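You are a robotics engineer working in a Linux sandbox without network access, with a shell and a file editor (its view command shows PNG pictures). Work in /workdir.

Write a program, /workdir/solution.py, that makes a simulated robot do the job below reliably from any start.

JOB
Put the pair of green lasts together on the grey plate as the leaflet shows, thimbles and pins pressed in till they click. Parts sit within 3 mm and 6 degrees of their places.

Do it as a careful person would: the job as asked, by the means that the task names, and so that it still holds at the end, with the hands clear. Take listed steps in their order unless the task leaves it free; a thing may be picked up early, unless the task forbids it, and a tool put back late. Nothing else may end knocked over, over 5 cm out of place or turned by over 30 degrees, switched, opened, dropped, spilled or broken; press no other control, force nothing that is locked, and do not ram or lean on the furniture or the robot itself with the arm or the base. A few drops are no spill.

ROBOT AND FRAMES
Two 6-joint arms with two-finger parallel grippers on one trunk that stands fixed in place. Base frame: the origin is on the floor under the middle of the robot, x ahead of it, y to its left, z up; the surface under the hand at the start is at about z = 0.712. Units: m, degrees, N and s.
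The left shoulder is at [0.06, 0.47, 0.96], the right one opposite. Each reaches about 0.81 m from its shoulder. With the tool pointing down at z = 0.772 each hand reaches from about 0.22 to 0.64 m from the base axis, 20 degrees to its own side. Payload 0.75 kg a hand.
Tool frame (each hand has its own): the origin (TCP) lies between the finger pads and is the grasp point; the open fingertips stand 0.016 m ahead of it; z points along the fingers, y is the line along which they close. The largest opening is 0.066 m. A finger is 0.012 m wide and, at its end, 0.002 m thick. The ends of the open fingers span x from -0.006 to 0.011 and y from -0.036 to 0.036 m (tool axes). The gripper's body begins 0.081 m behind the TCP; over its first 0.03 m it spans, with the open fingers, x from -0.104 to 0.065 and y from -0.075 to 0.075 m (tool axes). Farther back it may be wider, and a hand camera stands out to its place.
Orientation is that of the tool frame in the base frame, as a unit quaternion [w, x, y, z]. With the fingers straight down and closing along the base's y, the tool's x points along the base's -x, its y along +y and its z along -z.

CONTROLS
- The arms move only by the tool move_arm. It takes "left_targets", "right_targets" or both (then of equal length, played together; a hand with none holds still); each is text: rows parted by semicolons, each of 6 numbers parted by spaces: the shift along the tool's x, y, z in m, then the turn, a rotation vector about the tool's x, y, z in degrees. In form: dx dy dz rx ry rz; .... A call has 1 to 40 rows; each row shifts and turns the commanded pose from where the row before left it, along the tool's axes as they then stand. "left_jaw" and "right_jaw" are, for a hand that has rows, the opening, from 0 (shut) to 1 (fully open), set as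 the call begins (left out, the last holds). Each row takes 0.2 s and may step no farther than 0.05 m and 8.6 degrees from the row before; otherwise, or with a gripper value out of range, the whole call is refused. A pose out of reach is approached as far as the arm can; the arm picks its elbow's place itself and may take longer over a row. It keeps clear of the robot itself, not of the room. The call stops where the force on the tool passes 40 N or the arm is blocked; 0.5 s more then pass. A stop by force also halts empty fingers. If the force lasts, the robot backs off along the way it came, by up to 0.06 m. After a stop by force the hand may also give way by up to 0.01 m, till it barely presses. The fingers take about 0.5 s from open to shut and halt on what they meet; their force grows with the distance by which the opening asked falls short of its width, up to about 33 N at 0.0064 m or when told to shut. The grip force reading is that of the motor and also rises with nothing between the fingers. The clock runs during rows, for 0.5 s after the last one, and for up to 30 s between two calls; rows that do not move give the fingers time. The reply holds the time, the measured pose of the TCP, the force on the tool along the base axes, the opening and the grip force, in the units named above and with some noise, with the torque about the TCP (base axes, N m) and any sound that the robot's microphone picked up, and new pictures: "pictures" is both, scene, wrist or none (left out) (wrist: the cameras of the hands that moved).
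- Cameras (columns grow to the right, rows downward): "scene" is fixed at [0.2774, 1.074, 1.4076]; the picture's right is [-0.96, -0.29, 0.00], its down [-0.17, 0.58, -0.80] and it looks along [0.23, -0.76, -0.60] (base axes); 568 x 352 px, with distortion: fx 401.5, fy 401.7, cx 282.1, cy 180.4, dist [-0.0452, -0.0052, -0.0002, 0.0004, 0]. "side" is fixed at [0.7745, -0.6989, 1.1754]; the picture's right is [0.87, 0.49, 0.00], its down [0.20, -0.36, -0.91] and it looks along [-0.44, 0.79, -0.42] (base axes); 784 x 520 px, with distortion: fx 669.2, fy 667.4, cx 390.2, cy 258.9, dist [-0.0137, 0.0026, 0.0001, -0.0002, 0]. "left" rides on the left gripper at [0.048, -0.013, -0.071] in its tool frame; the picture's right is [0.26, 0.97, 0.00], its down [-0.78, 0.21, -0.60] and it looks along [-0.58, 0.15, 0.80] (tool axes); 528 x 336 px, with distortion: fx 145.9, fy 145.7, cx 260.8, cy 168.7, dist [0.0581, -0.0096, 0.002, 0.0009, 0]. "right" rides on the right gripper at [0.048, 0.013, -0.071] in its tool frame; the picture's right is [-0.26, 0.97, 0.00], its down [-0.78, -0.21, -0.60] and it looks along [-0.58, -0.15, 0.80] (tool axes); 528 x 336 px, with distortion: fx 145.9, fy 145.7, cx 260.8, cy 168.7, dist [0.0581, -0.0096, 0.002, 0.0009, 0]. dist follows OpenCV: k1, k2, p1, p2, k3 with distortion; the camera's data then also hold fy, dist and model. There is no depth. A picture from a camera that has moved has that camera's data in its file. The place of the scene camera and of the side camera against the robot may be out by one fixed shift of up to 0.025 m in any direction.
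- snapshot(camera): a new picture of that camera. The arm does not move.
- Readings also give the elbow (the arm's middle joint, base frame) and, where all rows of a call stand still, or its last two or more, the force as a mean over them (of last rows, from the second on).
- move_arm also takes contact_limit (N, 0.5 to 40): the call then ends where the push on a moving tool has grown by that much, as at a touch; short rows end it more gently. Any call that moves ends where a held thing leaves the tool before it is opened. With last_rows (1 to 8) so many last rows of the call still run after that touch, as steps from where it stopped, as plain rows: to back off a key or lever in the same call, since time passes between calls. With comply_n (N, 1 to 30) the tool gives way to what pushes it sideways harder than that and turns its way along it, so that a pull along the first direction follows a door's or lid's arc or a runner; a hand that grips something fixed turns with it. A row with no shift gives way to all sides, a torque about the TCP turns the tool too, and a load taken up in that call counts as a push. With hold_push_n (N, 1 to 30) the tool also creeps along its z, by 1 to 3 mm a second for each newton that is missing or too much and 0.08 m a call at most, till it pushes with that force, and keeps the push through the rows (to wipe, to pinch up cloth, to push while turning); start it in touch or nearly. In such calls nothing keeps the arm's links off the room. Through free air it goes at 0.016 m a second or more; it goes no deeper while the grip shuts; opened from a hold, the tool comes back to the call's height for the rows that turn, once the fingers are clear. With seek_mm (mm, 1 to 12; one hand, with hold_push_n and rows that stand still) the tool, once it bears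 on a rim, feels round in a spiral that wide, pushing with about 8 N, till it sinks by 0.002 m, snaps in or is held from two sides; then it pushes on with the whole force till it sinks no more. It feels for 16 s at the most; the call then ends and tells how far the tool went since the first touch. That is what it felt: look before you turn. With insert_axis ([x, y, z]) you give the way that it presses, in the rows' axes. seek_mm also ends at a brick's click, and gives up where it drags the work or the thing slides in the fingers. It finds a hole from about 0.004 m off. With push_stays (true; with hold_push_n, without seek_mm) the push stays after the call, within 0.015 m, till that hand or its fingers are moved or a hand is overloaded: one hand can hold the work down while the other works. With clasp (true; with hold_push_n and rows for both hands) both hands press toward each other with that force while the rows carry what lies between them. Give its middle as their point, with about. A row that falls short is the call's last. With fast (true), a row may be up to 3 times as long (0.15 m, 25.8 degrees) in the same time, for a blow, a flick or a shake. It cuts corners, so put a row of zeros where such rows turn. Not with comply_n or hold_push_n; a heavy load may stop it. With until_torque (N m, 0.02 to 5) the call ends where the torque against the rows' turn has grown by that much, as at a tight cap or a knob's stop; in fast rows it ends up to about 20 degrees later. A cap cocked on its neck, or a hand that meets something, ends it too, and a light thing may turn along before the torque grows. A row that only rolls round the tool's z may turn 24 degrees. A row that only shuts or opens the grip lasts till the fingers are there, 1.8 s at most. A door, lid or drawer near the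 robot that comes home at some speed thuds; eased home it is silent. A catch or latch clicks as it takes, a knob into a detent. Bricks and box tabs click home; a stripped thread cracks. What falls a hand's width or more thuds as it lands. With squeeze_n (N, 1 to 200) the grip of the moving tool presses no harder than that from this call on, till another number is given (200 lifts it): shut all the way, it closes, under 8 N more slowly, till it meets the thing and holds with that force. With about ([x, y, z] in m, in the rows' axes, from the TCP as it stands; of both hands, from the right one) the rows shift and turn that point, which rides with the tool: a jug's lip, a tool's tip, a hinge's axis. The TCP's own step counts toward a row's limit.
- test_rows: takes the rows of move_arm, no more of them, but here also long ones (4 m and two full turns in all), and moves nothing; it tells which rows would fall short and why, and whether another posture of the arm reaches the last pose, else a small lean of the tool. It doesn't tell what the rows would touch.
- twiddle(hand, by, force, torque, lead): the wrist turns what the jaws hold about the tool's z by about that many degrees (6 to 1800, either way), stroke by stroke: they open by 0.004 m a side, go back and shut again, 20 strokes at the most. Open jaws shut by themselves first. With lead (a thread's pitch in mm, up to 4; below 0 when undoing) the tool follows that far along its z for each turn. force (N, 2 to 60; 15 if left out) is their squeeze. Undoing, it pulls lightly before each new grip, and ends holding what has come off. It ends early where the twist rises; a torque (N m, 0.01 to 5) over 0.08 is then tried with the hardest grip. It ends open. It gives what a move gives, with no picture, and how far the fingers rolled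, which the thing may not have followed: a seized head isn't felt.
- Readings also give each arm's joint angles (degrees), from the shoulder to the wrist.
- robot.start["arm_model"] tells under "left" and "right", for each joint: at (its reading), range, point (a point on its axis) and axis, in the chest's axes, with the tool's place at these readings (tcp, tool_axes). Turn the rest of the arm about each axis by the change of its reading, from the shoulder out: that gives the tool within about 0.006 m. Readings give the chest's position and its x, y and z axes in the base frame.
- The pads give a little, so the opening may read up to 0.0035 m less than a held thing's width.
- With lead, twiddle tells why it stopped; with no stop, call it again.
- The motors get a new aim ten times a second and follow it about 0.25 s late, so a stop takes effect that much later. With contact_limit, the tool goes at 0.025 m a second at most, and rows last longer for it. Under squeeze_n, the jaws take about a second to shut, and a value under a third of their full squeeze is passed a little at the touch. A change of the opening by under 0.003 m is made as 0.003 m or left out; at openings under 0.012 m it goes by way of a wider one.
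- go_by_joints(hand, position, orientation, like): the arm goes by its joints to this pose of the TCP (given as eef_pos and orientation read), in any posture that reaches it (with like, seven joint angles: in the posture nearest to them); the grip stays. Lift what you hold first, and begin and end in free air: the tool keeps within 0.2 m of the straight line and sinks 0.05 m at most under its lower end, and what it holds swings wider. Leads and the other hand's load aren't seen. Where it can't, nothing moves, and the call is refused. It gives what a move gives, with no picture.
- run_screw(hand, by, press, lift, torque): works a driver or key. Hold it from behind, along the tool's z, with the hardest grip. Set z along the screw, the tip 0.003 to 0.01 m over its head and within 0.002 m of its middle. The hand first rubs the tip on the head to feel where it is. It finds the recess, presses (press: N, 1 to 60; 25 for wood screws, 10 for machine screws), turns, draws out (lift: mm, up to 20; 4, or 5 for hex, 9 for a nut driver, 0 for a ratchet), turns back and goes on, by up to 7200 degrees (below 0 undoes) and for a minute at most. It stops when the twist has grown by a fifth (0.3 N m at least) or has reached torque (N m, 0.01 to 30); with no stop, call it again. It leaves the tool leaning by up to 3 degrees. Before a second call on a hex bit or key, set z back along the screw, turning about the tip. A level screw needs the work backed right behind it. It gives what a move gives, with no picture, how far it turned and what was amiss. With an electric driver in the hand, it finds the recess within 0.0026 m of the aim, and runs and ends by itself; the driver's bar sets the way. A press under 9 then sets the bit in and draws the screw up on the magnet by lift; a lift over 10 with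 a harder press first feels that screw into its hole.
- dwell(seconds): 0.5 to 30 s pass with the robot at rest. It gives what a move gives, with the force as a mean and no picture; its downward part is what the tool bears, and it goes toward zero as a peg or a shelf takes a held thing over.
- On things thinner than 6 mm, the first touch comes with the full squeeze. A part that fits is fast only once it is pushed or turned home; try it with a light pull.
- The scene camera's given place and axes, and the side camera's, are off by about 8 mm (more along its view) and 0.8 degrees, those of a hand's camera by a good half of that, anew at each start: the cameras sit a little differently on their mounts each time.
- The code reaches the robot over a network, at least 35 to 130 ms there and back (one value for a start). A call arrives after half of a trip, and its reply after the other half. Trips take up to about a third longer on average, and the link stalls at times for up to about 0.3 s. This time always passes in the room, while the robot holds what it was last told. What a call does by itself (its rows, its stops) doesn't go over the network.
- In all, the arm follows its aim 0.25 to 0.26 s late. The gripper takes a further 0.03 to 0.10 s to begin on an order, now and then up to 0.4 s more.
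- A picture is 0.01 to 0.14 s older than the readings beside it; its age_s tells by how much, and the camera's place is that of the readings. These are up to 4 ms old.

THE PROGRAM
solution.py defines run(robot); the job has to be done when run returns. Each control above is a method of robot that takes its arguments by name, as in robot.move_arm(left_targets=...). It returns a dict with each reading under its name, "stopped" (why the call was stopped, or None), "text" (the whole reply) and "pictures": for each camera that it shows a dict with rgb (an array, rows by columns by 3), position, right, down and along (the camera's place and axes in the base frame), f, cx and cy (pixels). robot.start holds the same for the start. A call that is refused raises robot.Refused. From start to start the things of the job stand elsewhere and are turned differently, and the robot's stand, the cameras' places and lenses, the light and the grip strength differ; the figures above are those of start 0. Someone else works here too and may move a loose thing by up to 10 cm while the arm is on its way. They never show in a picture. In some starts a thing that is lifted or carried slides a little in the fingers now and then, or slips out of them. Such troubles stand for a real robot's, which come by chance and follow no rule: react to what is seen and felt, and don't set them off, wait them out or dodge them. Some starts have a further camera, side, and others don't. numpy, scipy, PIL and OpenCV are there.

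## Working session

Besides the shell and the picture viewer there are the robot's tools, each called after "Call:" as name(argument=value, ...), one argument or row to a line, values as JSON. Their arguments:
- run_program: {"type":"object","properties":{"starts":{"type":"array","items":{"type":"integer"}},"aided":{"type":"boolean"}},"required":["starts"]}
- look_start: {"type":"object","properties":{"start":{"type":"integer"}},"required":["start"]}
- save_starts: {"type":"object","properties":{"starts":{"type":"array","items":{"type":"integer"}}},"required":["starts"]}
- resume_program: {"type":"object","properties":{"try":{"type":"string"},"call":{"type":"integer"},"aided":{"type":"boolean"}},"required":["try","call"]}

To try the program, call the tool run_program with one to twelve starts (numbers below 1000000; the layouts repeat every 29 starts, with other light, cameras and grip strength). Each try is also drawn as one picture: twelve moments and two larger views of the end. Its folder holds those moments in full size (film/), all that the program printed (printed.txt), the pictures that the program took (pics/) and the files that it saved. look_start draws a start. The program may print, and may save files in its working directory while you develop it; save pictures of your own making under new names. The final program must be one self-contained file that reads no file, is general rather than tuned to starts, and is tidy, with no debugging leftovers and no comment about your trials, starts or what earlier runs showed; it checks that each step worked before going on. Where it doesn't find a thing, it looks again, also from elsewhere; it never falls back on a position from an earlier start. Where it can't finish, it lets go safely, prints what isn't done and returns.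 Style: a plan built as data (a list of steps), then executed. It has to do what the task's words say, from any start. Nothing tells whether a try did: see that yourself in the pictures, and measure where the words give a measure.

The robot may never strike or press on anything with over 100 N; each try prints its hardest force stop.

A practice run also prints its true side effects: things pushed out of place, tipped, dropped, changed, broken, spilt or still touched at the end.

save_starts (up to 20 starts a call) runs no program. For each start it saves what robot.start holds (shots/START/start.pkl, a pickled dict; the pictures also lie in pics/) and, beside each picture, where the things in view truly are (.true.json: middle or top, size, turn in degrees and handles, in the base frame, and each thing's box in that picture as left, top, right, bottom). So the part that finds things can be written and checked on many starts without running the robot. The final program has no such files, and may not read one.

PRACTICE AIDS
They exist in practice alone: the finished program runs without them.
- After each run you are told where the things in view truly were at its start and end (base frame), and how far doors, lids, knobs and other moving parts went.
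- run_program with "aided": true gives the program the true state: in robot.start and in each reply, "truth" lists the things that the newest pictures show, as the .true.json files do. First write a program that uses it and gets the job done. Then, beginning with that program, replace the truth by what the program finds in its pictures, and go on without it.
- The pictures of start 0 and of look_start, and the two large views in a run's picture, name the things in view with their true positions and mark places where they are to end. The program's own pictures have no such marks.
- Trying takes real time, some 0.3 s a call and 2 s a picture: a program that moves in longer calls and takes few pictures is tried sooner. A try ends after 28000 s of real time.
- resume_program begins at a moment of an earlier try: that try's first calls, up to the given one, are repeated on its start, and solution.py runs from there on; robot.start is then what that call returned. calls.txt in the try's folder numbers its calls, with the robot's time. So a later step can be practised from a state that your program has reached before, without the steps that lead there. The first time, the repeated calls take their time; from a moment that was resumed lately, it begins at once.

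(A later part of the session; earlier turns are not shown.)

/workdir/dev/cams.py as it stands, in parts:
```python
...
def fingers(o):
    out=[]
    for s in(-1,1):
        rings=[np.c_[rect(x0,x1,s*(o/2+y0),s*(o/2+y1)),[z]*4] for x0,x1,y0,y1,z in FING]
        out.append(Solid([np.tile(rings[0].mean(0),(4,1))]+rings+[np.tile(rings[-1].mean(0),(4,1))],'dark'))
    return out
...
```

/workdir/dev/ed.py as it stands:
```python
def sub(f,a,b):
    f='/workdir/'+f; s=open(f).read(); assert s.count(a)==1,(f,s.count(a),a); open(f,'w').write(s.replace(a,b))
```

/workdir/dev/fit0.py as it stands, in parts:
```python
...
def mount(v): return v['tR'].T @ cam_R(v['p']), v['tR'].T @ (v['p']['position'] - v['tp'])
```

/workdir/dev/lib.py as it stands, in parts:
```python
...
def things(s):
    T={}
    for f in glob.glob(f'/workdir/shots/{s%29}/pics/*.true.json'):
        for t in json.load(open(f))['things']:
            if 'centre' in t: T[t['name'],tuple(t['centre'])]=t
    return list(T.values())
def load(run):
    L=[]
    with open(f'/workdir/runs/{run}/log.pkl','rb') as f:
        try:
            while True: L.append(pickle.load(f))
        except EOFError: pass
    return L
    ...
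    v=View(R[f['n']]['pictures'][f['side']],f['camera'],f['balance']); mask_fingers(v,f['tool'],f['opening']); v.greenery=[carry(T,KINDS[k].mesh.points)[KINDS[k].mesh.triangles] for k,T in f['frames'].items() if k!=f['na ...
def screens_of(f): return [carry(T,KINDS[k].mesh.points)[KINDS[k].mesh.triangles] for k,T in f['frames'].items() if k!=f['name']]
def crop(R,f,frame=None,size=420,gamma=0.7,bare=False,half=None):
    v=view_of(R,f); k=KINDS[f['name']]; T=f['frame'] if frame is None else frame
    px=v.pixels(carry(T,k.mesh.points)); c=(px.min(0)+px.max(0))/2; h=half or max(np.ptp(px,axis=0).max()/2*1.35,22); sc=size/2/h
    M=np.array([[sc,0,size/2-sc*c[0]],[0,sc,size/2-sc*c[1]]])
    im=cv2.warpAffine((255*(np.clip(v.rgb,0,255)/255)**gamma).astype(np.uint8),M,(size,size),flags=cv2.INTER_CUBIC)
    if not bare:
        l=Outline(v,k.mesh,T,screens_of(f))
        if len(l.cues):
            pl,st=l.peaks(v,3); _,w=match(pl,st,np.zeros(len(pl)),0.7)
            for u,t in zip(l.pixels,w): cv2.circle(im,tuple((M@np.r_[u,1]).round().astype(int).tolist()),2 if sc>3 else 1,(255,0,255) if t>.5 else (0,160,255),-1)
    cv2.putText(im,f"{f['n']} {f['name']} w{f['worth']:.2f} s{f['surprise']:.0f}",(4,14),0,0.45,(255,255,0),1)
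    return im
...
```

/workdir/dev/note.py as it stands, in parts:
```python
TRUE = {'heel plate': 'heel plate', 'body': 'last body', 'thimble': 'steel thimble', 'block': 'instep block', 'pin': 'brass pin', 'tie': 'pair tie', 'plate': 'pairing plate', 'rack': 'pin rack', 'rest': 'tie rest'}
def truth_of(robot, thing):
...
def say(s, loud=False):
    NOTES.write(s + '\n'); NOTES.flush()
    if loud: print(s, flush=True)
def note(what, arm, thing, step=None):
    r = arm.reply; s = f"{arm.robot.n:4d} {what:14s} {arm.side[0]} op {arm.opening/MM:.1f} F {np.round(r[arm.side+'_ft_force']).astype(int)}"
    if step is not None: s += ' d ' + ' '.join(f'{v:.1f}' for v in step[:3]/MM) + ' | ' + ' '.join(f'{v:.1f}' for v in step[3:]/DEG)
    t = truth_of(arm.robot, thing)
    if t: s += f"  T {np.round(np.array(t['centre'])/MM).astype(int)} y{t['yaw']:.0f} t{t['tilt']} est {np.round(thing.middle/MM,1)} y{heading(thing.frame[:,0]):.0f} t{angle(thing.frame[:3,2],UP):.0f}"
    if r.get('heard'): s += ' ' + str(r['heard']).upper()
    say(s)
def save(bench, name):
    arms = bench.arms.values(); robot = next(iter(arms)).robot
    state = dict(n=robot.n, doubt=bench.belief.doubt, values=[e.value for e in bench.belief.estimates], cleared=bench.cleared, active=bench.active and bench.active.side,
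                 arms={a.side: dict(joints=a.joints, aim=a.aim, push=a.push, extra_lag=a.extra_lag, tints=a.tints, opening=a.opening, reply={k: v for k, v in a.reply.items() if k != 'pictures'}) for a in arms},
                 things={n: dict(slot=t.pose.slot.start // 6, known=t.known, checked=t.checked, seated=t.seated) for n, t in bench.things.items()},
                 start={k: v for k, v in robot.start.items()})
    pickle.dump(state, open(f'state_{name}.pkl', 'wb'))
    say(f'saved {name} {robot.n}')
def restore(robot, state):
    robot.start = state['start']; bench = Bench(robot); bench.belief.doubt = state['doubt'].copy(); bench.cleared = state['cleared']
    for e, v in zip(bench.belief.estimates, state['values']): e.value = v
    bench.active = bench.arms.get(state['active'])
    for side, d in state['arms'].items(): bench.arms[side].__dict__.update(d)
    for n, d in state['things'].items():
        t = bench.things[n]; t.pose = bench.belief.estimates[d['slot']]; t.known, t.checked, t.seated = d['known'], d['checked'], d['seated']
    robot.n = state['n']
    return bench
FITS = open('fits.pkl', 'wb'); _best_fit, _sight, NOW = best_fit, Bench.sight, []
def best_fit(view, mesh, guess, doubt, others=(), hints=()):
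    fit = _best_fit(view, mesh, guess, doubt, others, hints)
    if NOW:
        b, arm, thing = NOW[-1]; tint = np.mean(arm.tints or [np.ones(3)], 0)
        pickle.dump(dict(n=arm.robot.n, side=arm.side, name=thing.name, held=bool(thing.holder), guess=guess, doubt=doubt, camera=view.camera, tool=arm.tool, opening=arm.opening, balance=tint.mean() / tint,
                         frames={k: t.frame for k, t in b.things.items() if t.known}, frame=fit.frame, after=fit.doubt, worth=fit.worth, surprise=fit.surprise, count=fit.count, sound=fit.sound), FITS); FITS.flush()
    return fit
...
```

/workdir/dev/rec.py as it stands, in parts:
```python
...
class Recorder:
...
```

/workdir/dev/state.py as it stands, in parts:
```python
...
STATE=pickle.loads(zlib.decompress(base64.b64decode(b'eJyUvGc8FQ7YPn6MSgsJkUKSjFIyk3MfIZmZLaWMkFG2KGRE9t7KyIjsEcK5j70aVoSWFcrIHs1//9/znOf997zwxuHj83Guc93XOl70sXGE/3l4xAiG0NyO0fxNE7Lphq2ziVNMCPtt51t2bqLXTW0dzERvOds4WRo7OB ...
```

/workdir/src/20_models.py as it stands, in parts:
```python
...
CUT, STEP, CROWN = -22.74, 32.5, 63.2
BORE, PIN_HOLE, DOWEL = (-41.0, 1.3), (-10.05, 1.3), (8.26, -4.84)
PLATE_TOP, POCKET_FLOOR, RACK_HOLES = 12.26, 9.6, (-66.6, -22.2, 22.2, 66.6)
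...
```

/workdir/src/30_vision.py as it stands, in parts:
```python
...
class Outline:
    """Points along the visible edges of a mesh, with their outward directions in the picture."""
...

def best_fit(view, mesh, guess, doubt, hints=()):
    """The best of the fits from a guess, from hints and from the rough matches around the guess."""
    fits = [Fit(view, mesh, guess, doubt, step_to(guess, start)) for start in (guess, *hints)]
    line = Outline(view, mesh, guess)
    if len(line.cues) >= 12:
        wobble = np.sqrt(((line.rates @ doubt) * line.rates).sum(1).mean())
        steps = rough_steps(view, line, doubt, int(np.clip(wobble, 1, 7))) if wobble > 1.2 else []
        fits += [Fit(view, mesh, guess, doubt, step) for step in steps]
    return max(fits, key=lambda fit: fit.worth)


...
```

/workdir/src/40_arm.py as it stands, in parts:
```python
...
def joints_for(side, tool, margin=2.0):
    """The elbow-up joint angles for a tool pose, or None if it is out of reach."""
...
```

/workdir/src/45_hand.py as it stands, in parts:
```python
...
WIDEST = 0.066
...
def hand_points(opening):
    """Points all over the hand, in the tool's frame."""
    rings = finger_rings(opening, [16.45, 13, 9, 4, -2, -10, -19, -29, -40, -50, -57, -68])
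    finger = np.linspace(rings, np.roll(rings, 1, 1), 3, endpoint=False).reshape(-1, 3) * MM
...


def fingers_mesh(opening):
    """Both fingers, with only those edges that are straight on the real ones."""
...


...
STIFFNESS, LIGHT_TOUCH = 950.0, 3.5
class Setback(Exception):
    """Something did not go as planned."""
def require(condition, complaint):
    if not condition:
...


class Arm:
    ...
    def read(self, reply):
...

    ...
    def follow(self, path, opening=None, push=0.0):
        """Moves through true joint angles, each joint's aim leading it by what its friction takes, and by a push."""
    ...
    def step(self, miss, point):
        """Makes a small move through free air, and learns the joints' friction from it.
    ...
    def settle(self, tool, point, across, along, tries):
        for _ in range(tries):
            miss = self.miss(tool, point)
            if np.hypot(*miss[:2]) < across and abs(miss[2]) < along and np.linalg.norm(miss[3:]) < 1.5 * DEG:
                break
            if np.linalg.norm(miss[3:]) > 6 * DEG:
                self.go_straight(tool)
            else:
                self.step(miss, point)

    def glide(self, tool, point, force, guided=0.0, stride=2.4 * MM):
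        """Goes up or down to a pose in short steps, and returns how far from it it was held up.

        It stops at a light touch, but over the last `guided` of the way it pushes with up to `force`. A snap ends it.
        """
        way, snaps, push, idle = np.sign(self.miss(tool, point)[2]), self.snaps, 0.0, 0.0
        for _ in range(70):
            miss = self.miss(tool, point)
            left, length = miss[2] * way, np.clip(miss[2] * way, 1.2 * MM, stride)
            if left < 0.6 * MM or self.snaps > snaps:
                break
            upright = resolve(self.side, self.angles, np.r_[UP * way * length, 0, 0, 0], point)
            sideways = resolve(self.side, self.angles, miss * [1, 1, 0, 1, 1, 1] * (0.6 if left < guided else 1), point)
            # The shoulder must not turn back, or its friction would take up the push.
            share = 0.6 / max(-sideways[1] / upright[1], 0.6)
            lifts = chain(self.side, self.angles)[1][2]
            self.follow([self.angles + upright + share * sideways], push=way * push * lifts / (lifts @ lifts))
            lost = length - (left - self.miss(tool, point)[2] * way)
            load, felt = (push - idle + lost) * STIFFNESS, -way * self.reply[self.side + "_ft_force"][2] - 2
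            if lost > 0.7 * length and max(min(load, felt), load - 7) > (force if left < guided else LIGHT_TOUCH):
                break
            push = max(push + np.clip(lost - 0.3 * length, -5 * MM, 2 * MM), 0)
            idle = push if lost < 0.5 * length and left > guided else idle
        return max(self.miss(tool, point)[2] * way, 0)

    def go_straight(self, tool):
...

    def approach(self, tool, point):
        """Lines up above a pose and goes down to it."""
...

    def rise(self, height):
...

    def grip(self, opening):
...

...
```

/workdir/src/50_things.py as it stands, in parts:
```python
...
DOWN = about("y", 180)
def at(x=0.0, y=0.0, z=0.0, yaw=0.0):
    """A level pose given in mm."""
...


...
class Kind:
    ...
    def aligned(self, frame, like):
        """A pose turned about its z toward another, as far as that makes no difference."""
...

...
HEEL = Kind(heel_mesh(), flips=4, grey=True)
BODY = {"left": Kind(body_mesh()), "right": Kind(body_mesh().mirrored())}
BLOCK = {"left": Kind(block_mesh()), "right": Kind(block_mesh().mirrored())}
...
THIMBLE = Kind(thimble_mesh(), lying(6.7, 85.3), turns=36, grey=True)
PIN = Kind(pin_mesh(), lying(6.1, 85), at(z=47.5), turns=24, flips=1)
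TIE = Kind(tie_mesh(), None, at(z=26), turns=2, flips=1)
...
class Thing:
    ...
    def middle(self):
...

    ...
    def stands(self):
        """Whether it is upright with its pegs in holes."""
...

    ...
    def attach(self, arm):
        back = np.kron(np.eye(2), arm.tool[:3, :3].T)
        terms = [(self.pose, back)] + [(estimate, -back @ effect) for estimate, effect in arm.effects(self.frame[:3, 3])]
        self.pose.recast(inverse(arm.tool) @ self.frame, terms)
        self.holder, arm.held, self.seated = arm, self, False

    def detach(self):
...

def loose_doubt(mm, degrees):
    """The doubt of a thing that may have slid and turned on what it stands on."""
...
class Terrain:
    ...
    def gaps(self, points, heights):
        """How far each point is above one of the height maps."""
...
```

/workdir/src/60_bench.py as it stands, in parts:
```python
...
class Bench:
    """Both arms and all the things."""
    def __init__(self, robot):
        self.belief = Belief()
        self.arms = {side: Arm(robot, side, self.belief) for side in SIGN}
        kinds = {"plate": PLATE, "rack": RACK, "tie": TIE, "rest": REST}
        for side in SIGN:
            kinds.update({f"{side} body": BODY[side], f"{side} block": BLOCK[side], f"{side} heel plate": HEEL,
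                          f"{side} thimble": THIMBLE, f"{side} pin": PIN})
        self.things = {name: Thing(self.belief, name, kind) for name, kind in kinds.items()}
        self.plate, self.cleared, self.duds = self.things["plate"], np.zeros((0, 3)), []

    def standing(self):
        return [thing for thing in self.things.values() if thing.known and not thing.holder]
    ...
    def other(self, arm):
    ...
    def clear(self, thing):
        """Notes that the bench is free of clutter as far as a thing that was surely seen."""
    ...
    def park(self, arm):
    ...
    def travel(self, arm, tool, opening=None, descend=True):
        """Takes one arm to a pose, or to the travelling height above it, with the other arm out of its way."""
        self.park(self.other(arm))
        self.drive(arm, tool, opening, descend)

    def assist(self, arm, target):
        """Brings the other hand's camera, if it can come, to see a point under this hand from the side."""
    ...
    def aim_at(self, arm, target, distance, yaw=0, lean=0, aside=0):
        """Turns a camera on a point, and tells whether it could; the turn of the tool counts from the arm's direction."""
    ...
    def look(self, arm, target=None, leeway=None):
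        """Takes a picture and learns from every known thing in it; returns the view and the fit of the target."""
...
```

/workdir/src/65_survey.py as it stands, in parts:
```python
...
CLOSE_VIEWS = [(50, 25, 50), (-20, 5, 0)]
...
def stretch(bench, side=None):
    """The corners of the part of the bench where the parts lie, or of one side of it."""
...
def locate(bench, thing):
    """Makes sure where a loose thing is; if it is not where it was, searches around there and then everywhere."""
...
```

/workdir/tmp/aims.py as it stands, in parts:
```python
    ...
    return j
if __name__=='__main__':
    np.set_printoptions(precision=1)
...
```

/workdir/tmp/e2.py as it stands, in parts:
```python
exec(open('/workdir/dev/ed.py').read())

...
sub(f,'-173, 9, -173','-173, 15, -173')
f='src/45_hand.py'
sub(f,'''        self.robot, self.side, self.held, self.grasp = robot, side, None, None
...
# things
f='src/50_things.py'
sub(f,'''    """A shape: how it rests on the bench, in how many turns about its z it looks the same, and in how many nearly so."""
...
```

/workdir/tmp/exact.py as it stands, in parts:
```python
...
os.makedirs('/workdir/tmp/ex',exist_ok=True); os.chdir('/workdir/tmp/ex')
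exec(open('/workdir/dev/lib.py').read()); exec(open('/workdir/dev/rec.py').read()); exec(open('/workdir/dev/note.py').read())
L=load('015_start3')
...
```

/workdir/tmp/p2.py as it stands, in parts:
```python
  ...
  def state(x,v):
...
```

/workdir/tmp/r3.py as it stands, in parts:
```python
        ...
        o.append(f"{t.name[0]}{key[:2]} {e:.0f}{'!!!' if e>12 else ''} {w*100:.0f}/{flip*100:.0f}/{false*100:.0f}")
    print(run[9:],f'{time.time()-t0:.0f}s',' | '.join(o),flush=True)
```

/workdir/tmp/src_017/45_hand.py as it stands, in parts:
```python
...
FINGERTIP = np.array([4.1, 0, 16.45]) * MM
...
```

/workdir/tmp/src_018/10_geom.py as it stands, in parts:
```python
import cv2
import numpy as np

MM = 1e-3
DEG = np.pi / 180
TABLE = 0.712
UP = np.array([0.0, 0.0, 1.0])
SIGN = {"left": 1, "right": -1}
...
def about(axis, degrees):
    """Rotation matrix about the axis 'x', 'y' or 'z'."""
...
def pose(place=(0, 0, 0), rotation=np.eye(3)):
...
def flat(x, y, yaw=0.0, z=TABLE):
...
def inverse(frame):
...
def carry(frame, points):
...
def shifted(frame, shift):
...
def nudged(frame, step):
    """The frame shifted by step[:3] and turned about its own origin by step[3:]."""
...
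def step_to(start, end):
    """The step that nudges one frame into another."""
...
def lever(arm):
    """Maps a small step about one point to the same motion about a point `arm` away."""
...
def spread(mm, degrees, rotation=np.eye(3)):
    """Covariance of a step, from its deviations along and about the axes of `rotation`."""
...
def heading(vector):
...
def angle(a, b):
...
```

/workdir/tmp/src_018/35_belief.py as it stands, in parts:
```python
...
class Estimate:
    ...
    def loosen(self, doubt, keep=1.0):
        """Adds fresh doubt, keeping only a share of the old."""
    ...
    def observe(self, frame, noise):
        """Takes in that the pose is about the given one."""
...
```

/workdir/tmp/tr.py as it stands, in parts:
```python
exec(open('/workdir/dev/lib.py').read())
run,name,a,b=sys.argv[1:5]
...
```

```bash
cd /workdir && cat > src/70_plan.py <<'E'


# ---------------------------------------------------------------- seats and grasps

class Seat:
    """Where a part belongs, and how it goes in; all heights count from its final place, in mm.

    It first meets its seat with the point `tip` at the height `entry`, is pushed in with up to `force`, and is
    let go at the height `release`. Till it is near its entry it keeps `aside` of its place. It counts as fitted
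    within `limits`: sideways and upward in mm, tilted and turned in degrees.
    """

    def __init__(self, bases, local, limits=None, tip=(0, 0, 0), entry=0.0, release=0.0, aside=(0, 0, 0), force=5.0):
        self.bases, self.local, self.limits, self.force = bases, local, limits, force
        self.tip, self.aside, self.entry, self.release = np.array(tip) * MM, np.array(aside) * MM, entry * MM, release * MM

    def frame(self, bench):
        frames = [bench.things[name].frame for name in self.bases] or [np.eye(4)]
        if len(frames) == 2:
            left, right = (frame[:3, 3] for frame in frames)
            frames = [pose((left + right) / 2, about("z", heading(left - right)))]
        return frames[0] @ self.local

    def error(self, bench, thing):
        """The step from a thing to the nearest of the poses in which it sits."""
        return step_to(thing.frame, thing.kind.aligned(self.frame(bench), thing.frame))


SEATS = {"tie": Seat(["left thimble", "right thimble"], at(z=16), (3, 3, 3, 5), (0, 0, -22), entry=22, force=10)}
for hand, sense in SIGN.items():
    SEATS.update({
        f"{hand} heel plate": Seat(["plate"], at(-50.4, 43.3 * sense, POCKET_FLOOR), (4, 4, 12, 10), entry=2.7),
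        f"{hand} body": Seat(["plate"], at(0, 42 * sense, PLATE_TOP), (2.6, 2.5, 2.4, 4), (-25, 0, 0), entry=11, force=10),
        f"{hand} thimble": Seat([f"{hand} body"], at(BORE[0], BORE[1] * sense, CROWN - 13), (3.5, 27, 12, 180), (0, 0, -16),
                                entry=29, release=20.5),
        f"{hand} block": Seat([f"{hand} body"], at(0.2, 0, STEP), (2.6, 2.5, 3, 5), (DOWEL[0], DOWEL[1] * sense, 0),
                              entry=8.5, aside=(4, 0, 0), force=6),
        f"{hand} pin": Seat([f"{hand} block"], at(PIN_HOLE[0], PIN_HOLE[1] * sense, CROWN - STEP), (3.5, 38, 12, 180), (0, 0, -44),
                            entry=44, release=27, force=4.5)})
FLUSH = (2.2, 0.9, 3.2, 4.5)


class Grasp:
    """A way to hold a part: where the fingertips are on it, how wide it is there, and how the tool stands, in mm and degrees.

    With a positive pitch the camera rises. The part may turn by `play` out of the plane of the jaws.
    """

    def __init__(self, point, width, yaw, pitch, roll=0, cost=0.0, play=0.7, depth=0.0, spare=14):
        rotation = about("z", yaw) @ DOWN @ about("y", pitch) @ about("x", roll)
        self.pad = FINGERTIP - UP * depth * MM
        self.tool = pose(np.array(point) * MM - rotation @ self.pad, rotation)
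        self.width, self.cost, self.play = width * MM, cost, play
        self.opening = min(self.width + spare * MM, WIDEST)
        self.hand = hand_points(self.opening)


def grasps(point, width, pitches, rolls=(0,), yaws=(0, 180), **more):
    """Grasps from both ends at all the leans given, the upright ones preferred."""
    return [Grasp(point, width, yaw, pitch, roll, abs(pitch) / 25 + abs(roll) / 6, **more)
            for yaw in yaws for pitch in pitches for roll in rolls]


def slanting_grasps(point, width):
    """Grasps of a round part that serve both while it lies and while it stands."""
    return [Grasp(point, width, 0, pitch, cost=cost + (depth < 2) * 1.5, depth=depth, spare=11) for depth in (2.2, 0.8)
            for pitch, cost in ((55, 0), (62, 0.4), (70, 1.2), (47, 0.4), (-55, 1.5), (-65, 2), (80, 3), (90, 3), (-80, 3))]


LEANS = (0, 10, -10, 20, -20, 30, -30)
GRASPS = {
    HEEL: grasps((-0.15, 0, 5.2), 25.1, LEANS, play=4)
    + [Grasp((-0.15, y, 5.2 + abs(pitch) / 25), 4.6, yaw, pitch, cost=0.8 + abs(pitch) / 25, play=8)
       for y in (-10.2, 10.2) for yaw in range(0, 360, 45) for pitch in (0, 15, -15, 30, -30, -42)],
    THIMBLE: slanting_grasps((0, 0, 0), 11.3),
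    PIN: [Grasp((0, 0, 7), 12.3, 0, pitch, cost=abs(pitch + 20) / 25 + (pitch > 0) - 2, depth=3.5)
          for pitch in (0, -10, -20, -30, -40, -48, -55, 20, 35, 50)] + slanting_grasps((0, 0, 6), 12.3),
    TIE: grasps((0, 0, 7), 15.5, LEANS + (40, -40), (0, 6, -6), depth=3.5)}
for hand, sense in SIGN.items():
    GRASPS[BODY[hand]] = grasps((-10, 1.5 * sense, 15), 52, LEANS, (0, 6, -6, 12, -12), play=3, depth=2)
    GRASPS[BLOCK[hand]] = grasps((-16.5, 1.2 * sense, 3), 44, LEANS + (15, -15, 25, -25), (0, 4, -4), play=4, spare=12)
PRESSES = {kind: [Grasp((0, 0, top), 0, 0, pitch, cost=abs(pitch) / 10, spare=opening) for pitch in LEANS]
           for kind, top, opening in ((THIMBLE, 16, 7), (PIN, 15, 0))}
TUCKS = [grasps((0, 0, PLATE_TOP - POCKET_FLOOR + 0.5), 25, LEANS, yaws=(90, 270), spare=19),
         grasps((9.5, 0, PLATE_TOP - POCKET_FLOOR + 0.5), 33, LEANS, spare=19)]


def strain(side, tool, hand, terrain, rise):
    """How awkward a pose is for an arm; endless if it is out of reach or the hand would touch something."""
    joints = joints_for(side, tool, 4)
    if joints is None or joints_for(side, shifted(tool, UP * rise), 0) is None:
        return np.inf
    points, tips = carry(tool, hand), hand[:, 2] > -0.005
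    if terrain.gaps(points[tips], terrain.near).min() < 0.5 * MM or terrain.gaps(points[~tips], terrain.close).min() < 1.5 * MM:
        return np.inf
    crowding = np.interp(terrain.gaps(points[~tips], terrain.wide).min(), [-0.04, -0.005, 0.012], [5, 1.5, 0])
    limits = np.array([(50 - joints[2]) / 12, (34 - joints[4]) / 12, (abs(joints[5]) - 150) / 20])
    return crowding + np.maximum(limits, 0).sum() + abs(joints[5]) / 600 + abs(joints[2] - 90) / 120


def stance(side, kind, frame, held, hand, terrain, rise=0.05):
    """The least strain in holding a thing at a pose, and the tool's pose that gives it."""
    tools = [frame @ spin @ held for spin in kind.spins]
    return min(((strain(side, tool, hand, terrain, rise), tool) for tool in tools), key=lambda pair: pair[0])


def ways(kind, frame, terrain, choices, rise=0.05):
    """The strain of each choice of arm and grasp that can hold a thing at a pose."""
    strains = {(side, grasp): stance(side, kind, frame, grasp.tool, grasp.hand, terrain, rise)[0] for side, grasp in choices}
    return {choice: value for choice, value in strains.items() if value < np.inf}


def cheapest(starts, ends):
    both = [(starts[choice] + ends[choice] + choice[1].cost, choice) for choice in starts if choice in ends]
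    return min(both, key=lambda pair: pair[0], default=(np.inf, None))


def free_spots(bench, kind, terrain):
    """Poses at which a thing can be set down on the bench between the other things."""
    outside = terrain.outside(bench.cleared)
    (x0, y0), (x1, y1) = stretch(bench)
    for x, y, yaw in itertools.product(np.arange(x0, x1, 0.025), np.arange(y0, y1, 0.025), range(0, 360, 30)):
        frame = flat(x, y, yaw) @ kind.lies
        cells = tuple(terrain.cells(carry(frame, kind.mesh.points[::2])).T)
        if outside[cells].max() == 0 and terrain.wide[cells].max() < TABLE + MM:
            yield frame


def choose(bench, thing, seat):
    """The arm, grasp and seat for a thing's next move: its own seat, or a spot on the way where it can be taken anew."""
    kind, terrain, goal = thing.kind, bench.terrain(without=thing), seat.frame(bench)
    choices = list(itertools.product(SIGN, GRASPS[kind]))
    starts = ways(kind, thing.frame, terrain, choices)
    ends = ways(kind, shifted(goal, UP * seat.release), terrain, choices, seat.entry - seat.release + 0.02)
    cost, choice = cheapest(starts, ends)
    if cost > 4 and kind.lies is not None:
        halfway = (thing.frame[:2, 3] + 2 * goal[:2, 3]) / 3 - [0.05, 0]
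        spots = sorted(free_spots(bench, kind, terrain), key=lambda spot: np.linalg.norm(spot[:2, 3] - halfway))
        for count, spot in enumerate(spots):
            there, first = cheapest(starts, ways(kind, spot, terrain, starts))
            onward = cheapest(ways(kind, spot, terrain, ends), ends)[0] if first else np.inf
            if 2 + there / 2 + onward < cost:
                cost, choice, seat = 2 + there / 2 + onward, first, Seat([], spot)
            if cost < 3.5 + count / 60:
                break
    require(choice, f"there is no way to move the {thing.name}")
    thing.cost = cost
    return bench.arms[choice[0]], choice[1], seat


def choose_touch(bench, thing, touches):
    """The arm, the way and the tool's pose for touching a thing on its seat."""
    frame, terrain = SEATS[thing.name].frame(bench), bench.terrain(without=thing)
    strains = ways(thing.kind, frame, terrain, itertools.product(SIGN, touches), 0.04)
    require(strains, f"no hand can get at the {thing.name}")
    side, touch = min(strains, key=lambda choice: strains[choice] + 2 * choice[1].cost)
    return bench.arms[side], touch, stance(side, thing.kind, frame, touch.tool, touch.hand, terrain, 0.04)[1]
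E
cat > src/80_work.py <<'E'


# ---------------------------------------------------------------- picking and placing

# Where a part is tried, in mm from where its seat is seen, till it goes in.
TRIALS = [(0, 0), (0, 0), (0, 0), (1.2, 0), (-1.2, 0), (0, 1.2), (0, -1.2)]
HOVER = 4 * MM


def sees(bench, arm, thing, leeway=None):
    fit = bench.look(arm, thing, leeway)[1]
    return fit is not None and fit.sound


def about_pads(arm, mm, degrees):
    """The doubt of a held thing that may slide and turn about the place where the fingers touch it."""
    carried = lever(arm.held.pose.value[:3, 3] - arm.grasp.pad)
    return carried @ spread(mm, degrees) @ carried.T


def grips(arm):
    return max(arm.grasp.width - 7 * MM, 1.2 * MM) < arm.opening < arm.grasp.width + 4 * MM


def watch(bench, arm):
    """Makes sure that the held thing is still in the fingers, and learns how it may have slid."""
    play, seen = arm.grasp.play + 1, []
    for eye in (arm, bench.other(arm)):
        if not eye.parked:
            seen.append(any(sees(bench, eye, arm.held, about_pads(arm, [3 * k, 0.5, 3 * k], [play, 8 * k, play])) for k in (1, 2.5)))
            require(grips(arm), f"the {arm.held.name} has left the fingers")
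    return seen


def pick(bench, arm, thing, grasp):
    """Takes a thing in a grasp and lifts it clear."""
    kind, held = thing.kind, inverse(grasp.tool)
    planned = stance(arm.side, kind, thing.frame, grasp.tool, grasp.hand, bench.terrain(without=thing))[1]

    def goal(height):
        return shifted(kind.aligned(thing.frame, planned @ held) @ grasp.tool, UP * height)

    bench.travel(arm, goal(0.02), grasp.opening, descend=False)
    for height in (0.03, 5 * MM):
        require(sees(bench, arm, thing, loose_doubt(3, 6)), f"the {thing.name} is not where it was")
        arm.approach(goal(height), grasp.pad)
    require(sees(bench, arm, thing, loose_doubt(3, 6)), f"the {thing.name} is not between the fingers")
    arm.settle(goal(0), grasp.pad, 0.9 * MM, 0.8 * MM, 6)
    note("at grasp", arm, thing, arm.miss(goal(0), grasp.pad))
    arm.grasp, thing.origin, stood = grasp, thing.frame, thing.stands
    arm.grip(min(grasp.width + 3 * MM, grasp.opening))
    arm.grip(0)
    require(grips(arm), f"the fingers have missed the {thing.name}")
    thing.pose.loosen(spread([1.5, 1.5, 0.3], [1, 1, 4]))
    thing.attach(arm)
    thing.pose.observe(kind.aligned(held, thing.pose.value),
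                       about_pads(arm, [20, 35 * grasp.width + 0.1, 20], [grasp.play, 30, grasp.play]))
    sees(bench, arm, thing)
    if stood:
        require(arm.glide(shifted(arm.tool, UP * 0.02), grasp.pad, 28, 0.03, 4 * MM) < 5 * MM, f"the {thing.name} is stuck")
    arm.rise(0.02)
    watch(bench, arm)
    note("lifted", arm, thing, step_to(kind.aligned(held, thing.pose.value), thing.pose.value))


class Delivery:
    """The way of a held thing into a seat."""

    def __init__(self, bench, arm, seat):
        self.bench, self.arm, self.seat, self.thing = bench, arm, seat, arm.held
        self.depth, self.aside = seat.entry - seat.release, seat.aside
        frame, terrain = shifted(seat.frame(bench), UP * seat.release), bench.terrain()
        for held in (inverse(self.thing.pose.value), arm.grasp.tool):
            value, self.planned = stance(arm.side, self.thing.kind, frame, held, arm.grasp.hand, terrain, self.depth + 0.02)
            if value < np.inf:
                break

    @property
    def tip(self):
        return carry(self.thing.pose.value, self.seat.tip)

    def goal(self, height):
        frame = self.thing.kind.aligned(self.seat.frame(self.bench) @ pose(self.aside), self.planned @ self.thing.pose.value)
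        return shifted(frame @ inverse(self.thing.pose.value), UP * height)

    def miss(self, height):
        return self.arm.miss(self.goal(height), self.tip)

    def askew(self):
        """Whether the thing has turned so far in the fingers that the hand has to come anew."""
        return np.linalg.norm(self.miss(0)[3:]) > 7 * DEG

    def come_near(self):
        self.bench.travel(self.arm, self.goal(self.seat.entry + 0.012), descend=False)
        for height in (0.012, HOVER + 2 * MM):
            watch(self.bench, self.arm)
            if self.askew():
                return
            self.arm.approach(self.goal(self.seat.entry + height), self.tip)

    def line_up(self, aside):
        """Hovers over the seat till the pictures agree; tells whether it came to that."""
        self.aside, height = aside, self.seat.entry + HOVER
        for _ in range(4):
            seen = watch(self.bench, self.arm)
            note(f"hover {seen}", self.arm, self.thing, self.miss(height))
            if self.askew():
                return False
            off = np.hypot(*self.miss(height)[:2])
            self.arm.settle(self.goal(height), self.tip, 0.7 * MM, 2 * MM, 6)
            if off < 2 * MM:
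                break
        return True

    def lower(self):
        """Lowers the thing and tells whether it went in; if not, it is lifted off again."""
        self.arm.glide(self.goal(self.seat.release - 0.5 * MM), self.tip, self.seat.force, self.depth - 2 * MM)
        if self.seat.release:
            watch(self.bench, self.arm)
        miss = self.miss(self.seat.release)
        note("down", self.arm, self.thing, miss)
        if not self.depth or -miss[2] < max(3.5 * MM, self.depth - 5 * MM) and np.hypot(*miss[:2]) < 4 * MM:
            return True
        self.arm.rise(max(miss[2] + self.depth + HOVER, HOVER))
        return False


def place(bench, arm, seat):
    """Brings the held thing into a seat and lets it go. The other hand's camera helps with pins and after a miss."""
    thing, way = arm.held, None
    for count, trial in enumerate(TRIALS):
        if way is None or way.askew():
            way = Delivery(bench, arm, seat)
            way.come_near()
            if way.askew():
                continue
        if count or thing.stands and thing.kind is PIN:
            bench.assist(arm, carry(thing.frame, seat.tip) + UP * 5 * MM)
        if way.line_up(np.r_[trial, 0] * MM) and way.lower():
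            thing.detach()
            arm.grip(min(arm.grasp.width + 8 * MM, arm.grasp.opening))
            return arm.rise(0.03)
    raise Setback(f"the {thing.name} does not go in")


def measure(bench, thing, ways):
    """Looks at a thing that was just let go over its seat, from where the hand is and then in the given ways."""
    arm, fall = bench.worker, min(SEATS[thing.name].error(bench, thing)[2], 0)
    thing.pose.loosen(spread([1, 1, 1 - fall / MM / 2], MM / thing.kind.radius / DEG))
    thing.pose.value = shifted(thing.frame, UP * fall * 0.7)
    seen = [sees(bench, eye, thing, spread(3, 6)) for eye in (bench.other(arm), arm) if not eye.parked]
    for way in ways if any(seen) else CLOSE_VIEWS:
        if bench.aim_at(arm, thing.middle, 0.1 + thing.kind.radius, *way):
            seen.append(sees(bench, arm, thing, spread(3, 6)))
    note(f"measured {seen}", arm, thing, SEATS[thing.name].error(bench, thing))
    require(any(seen[-2:]), f"the {thing.name} is not seen in its place")


def sits(bench, thing, limits, allowance=1.0):
    """Whether a thing is on its seat within limits: sideways and upward in mm, tilted and turned in degrees."""
    error = SEATS[thing.name].error(bench, thing)
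    off = np.hypot(*error[:2]) / MM, -error[2] / MM, np.hypot(*error[3:5]) / DEG, abs(error[5]) / DEG
    return bool((np.array(off) < np.array(limits) * allowance).all())


def trust_seat(bench, thing):
    """Takes in that a thing stands level on its seat."""
    thing.pose.loosen(spread([0, 0, 0.5], [0.5, 0.5, 0]))
    thing.pose.observe(nudged(thing.frame, SEATS[thing.name].error(bench, thing)), spread([3, 3, 0.1], [0.1, 0.1, 3]))


# ---------------------------------------------------------------- after a setback

def put_back(bench, arm):
    """Returns a thing that is still in the fingers to where it was taken from."""
    thing = arm.held
    if thing and grips(arm):
        racked = thing.kind.stands is not None and thing.origin[2, 2] > 0.9
        arm.rise(0.015)
        place(bench, arm, Seat([], thing.origin, tip=SEATS[thing.name].tip / MM, entry=18 * racked))


def open_hand(bench, arm):
    """Opens the fingers. What they held is reckoned to have dropped on its seat, on its old place, or between."""
    thing = arm.held
    if thing:
        thing.detach()
        below = shifted(thing.origin, (thing.frame - thing.origin)[:3, 3] * [1, 1, 0])
        near = [frame for frame in (thing.origin, SEATS[thing.name].frame(bench)) if np.hypot(*(frame - below)[:2, 3]) < 0.025]
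        thing.put((near + [below])[0], loose_doubt(10, 20))
        thing.checked, thing.fallen = False, True
    if not arm.parked:
        arm.grip(np.clip(arm.opening + 8 * MM, 0.02, WIDEST))


def recover(bench):
    """Empties the working hand and takes both arms to their resting poses."""
    arm = bench.worker
    for remedy, subject in [(put_back, arm), (open_hand, arm)] + [(Bench.park, bench.other(arm)), (Bench.park, arm)] * 2:
        try:
            remedy(bench, subject)
        except Setback as setback:
            print(f"While recovering: {setback}")
            say(f"!!!! recovering: {setback}")


# ---------------------------------------------------------------- the steps of the job

def fit(bench, thing, attempt):
    """Moves a part to its seat, or to a spot from which it can be taken there. Tells whether it now sits."""
    seat, askew, thing.measured = SEATS[thing.name], thing.measured, False
    if not askew:
        locate(bench, thing)
    if askew or not sits(bench, thing, seat.limits, 1.5):
        arm, grasp, target = choose(bench, thing, seat)
        note(f"== {thing.name} cost {thing.cost:.1f} {'seat' if target is seat else 'relay'}", arm, thing)
        pick(bench, arm, thing, grasp)
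        place(bench, arm, target)
        if target is not seat:
            return False
    final, thing.fallen = thing.kind not in (HEEL, *PRESSES), True
    measure(bench, thing, CLOSE_VIEWS * final)
    thing.seated = sits(bench, thing, seat.limits, 1.3 if attempt > 2 else 1)
    thing.measured = not thing.seated
    if thing.seated and final:
        trust_seat(bench, thing)
    return thing.seated


def tuck(bench, thing, attempt):
    """Draws the fingertips over the rim of a heel plate's pocket, both ways. Tells whether it then lies flush."""
    if not thing.seated and not fit(bench, thing, attempt):
        return False
    for touches in TUCKS:
        arm, touch, _ = choose_touch(bench, thing, touches)

        def goal(height):
            return shifted(SEATS[thing.name].frame(bench) @ touch.tool, UP * height)

        bench.travel(arm, goal(0.02), touch.opening)
        thing.pose.loosen(spread(1, 3))
        bench.look(arm)
        arm.approach(goal(5 * MM), FINGERTIP)
        arm.settle(goal(4 * MM), FINGERTIP, MM, 1.5 * MM, 4)
        arm.glide(goal(-4 * MM), FINGERTIP, LIGHT_TOUCH)
        note("tuck", arm, thing, arm.miss(goal(0), FINGERTIP))
        arm.grip(touch.width)
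        note("tucked", arm, thing, arm.miss(goal(0), FINGERTIP))
        arm.rise(0.02)
    thing.seated = False
    measure(bench, thing, CLOSE_VIEWS)
    flush = sits(bench, thing, FLUSH, 1.5 if attempt > 1 else 1)
    thing.seated = flush or attempt % 2 == 0 and sits(bench, thing, SEATS[thing.name].limits)
    thing.measured = not thing.seated
    if flush:
        trust_seat(bench, thing)
    return flush


def press(bench, thing, attempt):
    """Pushes a thimble or a pin home with the fingertips. Tells whether it has clicked."""
    seat = SEATS[thing.name]
    if not thing.seated and not fit(bench, thing, attempt):
        return False
    arm, touch, tool = choose_touch(bench, thing, PRESSES[thing.kind])

    def goal(height):
        top = shifted(thing.frame, UP * seat.error(bench, thing)[2]) @ touch.tool
        return pose(carry(top, FINGERTIP) - tool[:3, :3] @ FINGERTIP + UP * height, tool[:3, :3])

    def proud():
        return max(-seat.error(bench, thing)[2], 0)

    bench.travel(arm, goal(proud() + 0.015), touch.opening)
    seen = sees(bench, arm, thing, spread([2, 2, 6], 4))
    arm.approach(goal(proud() + 4 * MM), FINGERTIP)
    thing.seated = sees(bench, arm, thing) or seen
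    require(thing.seated, f"the {thing.name} is not in its hole")
    arm.settle(goal(proud() + 3 * MM), FINGERTIP, 0.7 * MM, 1.5 * MM, 5)
    snaps = arm.snaps
    note("press", arm, thing, arm.miss(goal(0), FINGERTIP))
    with contextlib.suppress(Setback):
        arm.glide(goal(-6 * MM), FINGERTIP, 30, 0.06, 3 * MM)
    note(f"pressed {arm.snaps - snaps}", arm, thing, arm.miss(goal(0), FINGERTIP))
    left = -arm.miss(goal(0), FINGERTIP)[2]
    thing.pose.loosen(spread([0.5, 0.5, 1], 1))
    thing.pose.value = shifted(thing.frame, UP * (np.clip(left, 0, proud()) - proud()))
    arm.rise(0.025)
    if arm.snaps > snaps:
        trust_seat(bench, thing)
        return True
    measure(bench, thing, CLOSE_VIEWS)
    return attempt > 1 and sits(bench, thing, (2.5, 1.2, 5, 180))
E
cat > src/90_run.py <<'E'


# ---------------------------------------------------------------- the job

PLAN = [
    (survey, "plate"),
    (fit, "left heel plate"), (tuck, "left heel plate"), (fit, "right heel plate"), (tuck, "right heel plate"),
    (fit, "left body"), (fit, "right body"),
    (fit, "left thimble"), (press, "left thimble"), (fit, "right thimble"), (press, "right thimble"),
    (fit, "left block"), (fit, "right block"),
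    (fit, "left pin"), (press, "left pin"), (fit, "right pin"), (press, "right pin"),
    (fit, "tie")]
ATTEMPTS = 9


def carry_out(bench, action, name):
    """Repeats a step till it is done, recovering from setbacks; tells whether it was."""
    for attempt in range(ATTEMPTS):
        try:
            if action(bench, bench.things[name], attempt):
                return True
        except Setback as setback:
            print(f"To {action.__name__} the {name}: {setback}")
            say(f"!!!! {setback}")
            recover(bench)
    return False


def work(bench, steps):
    while steps and carry_out(bench, *steps[0]):
        save(bench, str(PLAN.index(steps[0]) + 1))
        steps.pop(0)
    recover(bench)
    for action, name in steps:
        print(f"Not done: {action.__name__} the {name}")
E
cat > tmp/e4.py <<'E'
exec(open('/workdir/dev/ed.py').read())
sub('src/10_geom.py','import numpy as np\n','import numpy as np\nfrom scipy.spatial import KDTree\n')
f='src/45_hand.py'
sub(f,'''            if np.linalg.norm(miss[3:]) > 6 * DEG:
                self.go_straight(tool)
            else:
                self.step(miss, point)
''','''            self.step(miss, point)
''')
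sub(f,'''        return max(self.miss(tool, point)[2] * way, 0)
''','''        if np.any(self.push):
            self.follow([self.angles])
        return max(self.miss(tool, point)[2] * way, 0)
''')
f='src/60_bench.py'
sub(f,'''self.things["plate"], np.zeros((0, 3)), []
''','''self.things["plate"], np.zeros((0, 3)), []
        self.worker = self.arms["left"]
''')
sub(f,'''        self.park(self.other(arm))
''','''        self.park(self.other(arm))
        self.worker = arm
''')
sub('src/50_things.py','self.holder, arm.held, self.seated = arm, self, False','self.holder, arm.held, self.seated, self.fallen = arm, self, False, False')
f='dev/note.py'
sub(f,"active=bench.active and bench.active.side,","worker=bench.worker.side,")
sub(f,"opening=a.opening, reply","opening=a.opening, parked=a.parked, reply")
sub(f,"seated=t.seated)","seated=t.seated, fallen=t.fallen)")
sub(f,"    bench.active = bench.arms.get(state['active'])\n","    bench.worker = bench.arms[state.get('worker') or state.get('active') or 'left']\n    for a in bench.arms.values(): a.parked = a is not bench.worker\n")
sub(f,"d['checked'], d['seated']","d['checked'], d['seated']; t.fallen = d.get('fallen', False)")
sub(f,"def best_fit(view, mesh, guess, doubt, others=(), hints=()):\n    fit = _best_fit(view, mesh, guess, doubt, others, hints)","def best_fit(view, mesh, guess, doubt, hints=()):\n    fit = _best_fit(view, mesh, guess, doubt, hints)")
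sub(f,"frames={k","other=None if b.other(arm).parked else (b.other(arm).tool, b.other(arm).opening), frames={k")
f='dev/lib.py'
sub(f,"l=Outline(v,k.mesh,T,screens_of(f))","v.screens=screens_of(f); l=Outline(v,k.mesh,T)")
sub(f,"if k!=f['name']]\n","if k!=f['name']]+([carry(f['other'][0],fingers_mesh(f['other'][1]).points)[fingers_mesh(f['other'][1]).triangles]] if f.get('other') else [])\n")
E
python3 tmp/e4.py
cat > dev/m1.py <<'E'
def run(robot):
    robot = Recorder(robot)
    try:
        if 'STATE' in globals(): b = restore(robot, STATE); steps = PLAN[STATE['step']:]
        else: b = Bench(robot); steps = PLAN[:]
        work(b, steps[:globals().get('LIMIT')])
    except Exception:
        say(traceback.format_exc(), True)
E
python3 dev/build.py dev/rec.py dev/note.py dev/m1.py && python3 dev/lint.py
cat > tmp/pl.py <<'E'
exec(open('/workdir/dev/lib.py').read())
class Fake:
    def __init__(s): s.start=pickle.load(open('/workdir/shots/0/start.pkl','rb'))
def setup(s):
    b=Bench(Fake()); T=things(s); g=lambda n:sorted([t for t in T if t['name']==n],key=lambda t:-t['centre'][1])
    for a in b.arms.values(): a.joints=joints_for(a.side,a.home); a.parked=True
    def put(name,t,dyaw=0):
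        th=b.things[name]; f=flat(0,0,t['yaw']+dyaw)@(th.kind.lies if th.kind.stands is None else th.kind.stands); m=carry(f,th.kind.middle); th.put(shifted(f,np.r_[np.array(t['centre'][:2])-m[:2],0]),spread(1,1)); b.clear(th)
    put('plate',g('pairing plate')[0],90); put('tie',g('pair tie')[0]); b.things['rest'].put(b.things['tie'].frame@inverse(TIE.stands),spread(1,1))
    P=g('brass pin'); c=np.mean([p['centre'] for p in P],0); put('rack',dict(centre=c,yaw=heading(np.array(P[0]['centre'])-P[1]['centre'])))
    for k,side in enumerate(SIGN):
        put(side+' body',g(side+' last body')[0]); put(side+' block',g(side+' instep block')[0]); put(side+' heel plate',g('heel plate')[k]); put(side+' thimble',g('steel thimble')[k],180*(s//29%2)); put(side+' pin',P[k])
    return b
def helper(b,arm,g,th,seat):
    tool=stance(arm.side,th.kind,shifted(seat.frame(b),UP*seat.release),g.tool,g.hand,b.terrain(without=th),seat.entry-seat.release+0.02)[1]
    arm.joints=joints_for(arm.side,shifted(tool,UP*(seat.entry-seat.release+0.006)),0); arm.opening=g.width; out=[]
    if arm.joints is None: arm.joints=joints_for(arm.side,arm.home); return '?'
    b.drive=lambda h,t,o:out.append(t); known=th.known; th.known=False
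    target=carry(seat.frame(b),seat.tip)+UP*(seat.entry+0.011); t0=time.time(); b.assist(arm,target); th.known=known
    y=arm.tool[:3,1]; arm.joints=joints_for(arm.side,arm.home)
    if not out: return 'NONE'
    z=out[0][:3,2]; return f'{np.linalg.norm(carry(out[0],b.other(arm).mount.value[:3,3])-target)*100:.0f}/{angle(z,-UP):.0f}/{abs(z@y):.1f}'
if __name__=='__main__':
  for s in map(int,sys.argv[1:]):
    try: b=setup(s)
    except Exception as e: print(s,'no data',e); continue
    o=[]; H=[]; t0=time.time()
    for name in [f'{h} {n}' for n in('heel plate','body','thimble','block','pin') for h in SIGN]+['tie']:
        th=b.things[name]; w=''
        try:
          for leg in range(3):
            arm,g,seat=choose(b,th,SEATS[name]); w+=f'{arm.side[0].upper()}{th.cost:.1f}'; th.put(seat.frame(b),spread(1,1))
            if seat is SEATS[name]: break
            w+='>'
          h=helper(b,arm,g,th,seat)
          if th.kind is PIN or h in('NONE','?'): H.append(name[0]+name.split()[-1][:2]+':'+h)
          for touches in TUCKS*(th.kind is HEEL)+([PRESSES[th.kind]] if th.kind in PRESSES else []):
            try: a,t,_=choose_touch(b,th,touches); w+=f' touch{angle(t.tool[:3,2],-UP):.0f}'*(angle(t.tool[:3,2],-UP)>15)
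            except Setback: w+=' FAILtouch'
        except Setback:
          ter=b.terrain(without=th); ch=list(itertools.product(SIGN,GRASPS[th.kind])); S=SEATS[name]
          st=ways(th.kind,th.frame,ter,ch); en=ways(th.kind,shifted(S.frame(b),UP*S.release),ter,ch)
          w+=f'FAIL(at {th.middle[:2]} yaw {heading(th.frame[:,2 if th.kind is THIMBLE else 0]):.0f} starts {len(st)} ends {len(en)})'; th.put(SEATS[name].frame(b),spread(1,1))
        if 'F' in w or '>' in w or 't' in w or getattr(th,'cost',0)>3.5: o.append(name[0]+name.split()[-1][:2]+' '+w)
    print(s,f'{time.time()-t0:.0f}s',' '.join(o),'|',' '.join(H),flush=True)
E
time (seq 0 28 | OMP_NUM_THREADS=1 timeout 550 xargs -P2 -n5 python3 tmp/pl.py 2>&1 | sort -n)
```

```text
2000 lines
undefined STATE in run
unused ['opening', 'os', 'run', 'sys', 'time', 'top']
unread attribute trust
unread attribute share
unread attribute line
unread attribute low
longest line 296
                                              ~~~~~~~~~~~~~~~~~~~~~~~~~~~~~~~~~~~~~~^^~~~~~~~~~~~~~~~~~~~~~~~~~~~
                                              ~~~~~~~~~~~~~~~~~~~~~~~~~~~~~~~~~~~~~~^^~~~~~~~~~~~~~~~~~~~~~~~~~~~
                                              ~~~~~~~~~~~~~~~~~~~~~~~~~~~~~~~~~~~~~~^^~~~~~~~~~~~~~~~~~~~~~~~~~~~
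                                              ~~~~~~~~~~~~~~~~~~~~~~~~~~~~~~~~~~~~~~^^~~~~~~~~~~~~~~~~~~~~~~~~~~~
                                              ~~~~~~~~~~~~~~~~~~~~~~~~~~~~~~~~~~~~~~^^~~~~~~~~~~~~~~~~~~~~~~~~~~~
                                              ~~~~~~~~~~~~~~~~~~~~~~~~~~~~~~~~~~~~~~^^~~~~~~~~~~~~~~~~~~~~~~~~~~~
    try: a,t,_=choose_touch(b,th,touches); w+=f' touch{angle(t.tool[:3,2],-UP):.0f}'*(angle(t.tool[:3,2],-UP)>15)
    try: a,t,_=choose_touch(b,th,touches); w+=f' touch{angle(t.tool[:3,2],-UP):.0f}'*(angle(t.tool[:3,2],-UP)>15)
    try: a,t,_=choose_touch(b,th,touches); w+=f' touch{angle(t.tool[:3,2],-UP):.0f}'*(angle(t.tool[:3,2],-UP)>15)
    try: a,t,_=choose_touch(b,th,touches); w+=f' touch{angle(t.tool[:3,2],-UP):.0f}'*(angle(t.tool[:3,2],-UP)>15)
    try: a,t,_=choose_touch(b,th,touches); w+=f' touch{angle(t.tool[:3,2],-UP):.0f}'*(angle(t.tool[:3,2],-UP)>15)
    try: a,t,_=choose_touch(b,th,touches); w+=f' touch{angle(t.tool[:3,2],-UP):.0f}'*(angle(t.tool[:3,2],-UP)>15)
  File "/workdir/tmp/pl.py", line 38, in <module>
  File "/workdir/tmp/pl.py", line 38, in <module>
  File "/workdir/tmp/pl.py", line 38, in <module>
  File "/workdir/tmp/pl.py", line 38, in <module>
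  File "/workdir/tmp/pl.py", line 38, in <module>
  File "/workdir/tmp/pl.py", line 38, in <module>
Traceback (most recent call last):
Traceback (most recent call last):
Traceback (most recent call last):
Traceback (most recent call last):
Traceback (most recent call last):
Traceback (most recent call last):
TypeError: can't multiply sequence by non-int of type 'numpy.bool'
TypeError: can't multiply sequence by non-int of type 'numpy.bool'
TypeError: can't multiply sequence by non-int of type 'numpy.bool'
TypeError: can't multiply sequence by non-int of type 'numpy.bool'
TypeError: can't multiply sequence by non-int of type 'numpy.bool'
TypeError: can't multiply sequence by non-int of type 'numpy.bool'
real	0m2.838s
user	0m4.988s
sys	0m0.380s
```

```bash
cd /workdir && sed -i "s/\*(angle(t.tool\[:3,2\],-UP)>15)/*bool(angle(t.tool[:3,2],-UP)>15)/" tmp/pl.py && time (seq 0 28 | OMP_NUM_THREADS=1 timeout 550 xargs -P2 -n5 python3 tmp/pl.py 2>&1 | sort -n | cut -c1-230)
```

```text
0 10s lth R4.2>R0.4 | lpi:14/65/0.9 rpi:20/65/0.9
1 no data list index out of range
2 10s rpl R4.0 rbo R4.4 rbl R3.5>L1.3 | lpi:20/65/0.8 rpi:17/65/0.9
3 9s  | lpi:20/65/0.9 rpi:20/65/0.9
4 13s lth R4.5>R0.7 | rbo:NONE lpi:23/65/0.9 rpi:23/65/0.9
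5 14s rth R4.3 | rbo:NONE lpi:17/55/0.8 rpi:17/65/0.8
6 9s  | rbo:NONE lpi:20/65/0.9 rpi:20/65/0.9
7 8s  | lpi:14/65/0.9 rpi:20/65/0.9
8 9s  | lpi:20/65/0.9 rpi:20/65/0.9
9 10s rth R4.0>R0.4 | lpi:14/65/0.9 rpi:20/65/0.9
10 15s rth R4.4>R0.6 | rbo:NONE lpi:20/65/0.9 rpi:20/65/0.9
11 13s rth R4.7>R0.6 | rbo:NONE lpi:23/65/0.9 rpi:23/65/0.9
12 9s rbl R3.8>R1.2 | lpi:20/65/0.9 rpi:20/65/0.9
13 9s  | lpi:20/65/0.9 rpi:20/65/0.9
14 16s rth R5.4>R0.4 | rbo:NONE lpi:20/65/0.9 rpi:20/65/0.9 tti:NONE
15 11s rth R4.1>R0.4 rbl R3.3>L0.8 | rbo:NONE lpi:20/65/0.9 rpi:20/65/0.9
16 9s  | rbo:NONE lpi:20/65/0.9 rpi:20/65/0.9
17 no data list index out of range
18 8s  | rbl:NONE lpi:20/65/0.9 rpi:20/65/0.9
19 12s lpl L0.7 FAILtouch rpl R4.2>R0.6 FAILtouch lth R4.5>R0.7 rbl FAIL(at [ 0.21 -0.16] yaw 17 starts 0 ends 104) | lbo:NONE rbo:NONE lpi:17/65/0.4 rpi:23/65/0.9
20 10s lth R4.3>R0.4 | lpi:14/65/0.9 rpi:20/65/0.9
21 11s rth R3.9 | rbo:NONE lpi:20/65/0.9 rpi:20/65/0.9 tti:NONE
22 12s lth R4.2>R0.6 rbl R4.7>R0.2 | rbo:NONE lpi:17/55/0.8 rpi:17/65/0.8
23 9s  | lpi:20/65/0.9 rpi:20/65/0.9
24 9s  | lbo:NONE rbo:NONE lpi:23/65/0.9 rpi:23/65/0.9
25 10s  | lpi:20/65/0.9 rpi:20/65/0.9
26 9s lpl L5.1 lbo L4.6 lbl FAIL(at [0.51 0.15] yaw 15 starts 20 ends 30) tti L4.2 | lpi:17/65/0.7 rpi:17/65/0.7
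27 9s  | lpi:20/65/0.9 rpi:20/65/0.9
28 8s  | rbo:NONE lpi:17/65/0.8 rpi:20/65/0.9
real	2m22.789s
user	4m38.063s
sys	0m3.355s
```

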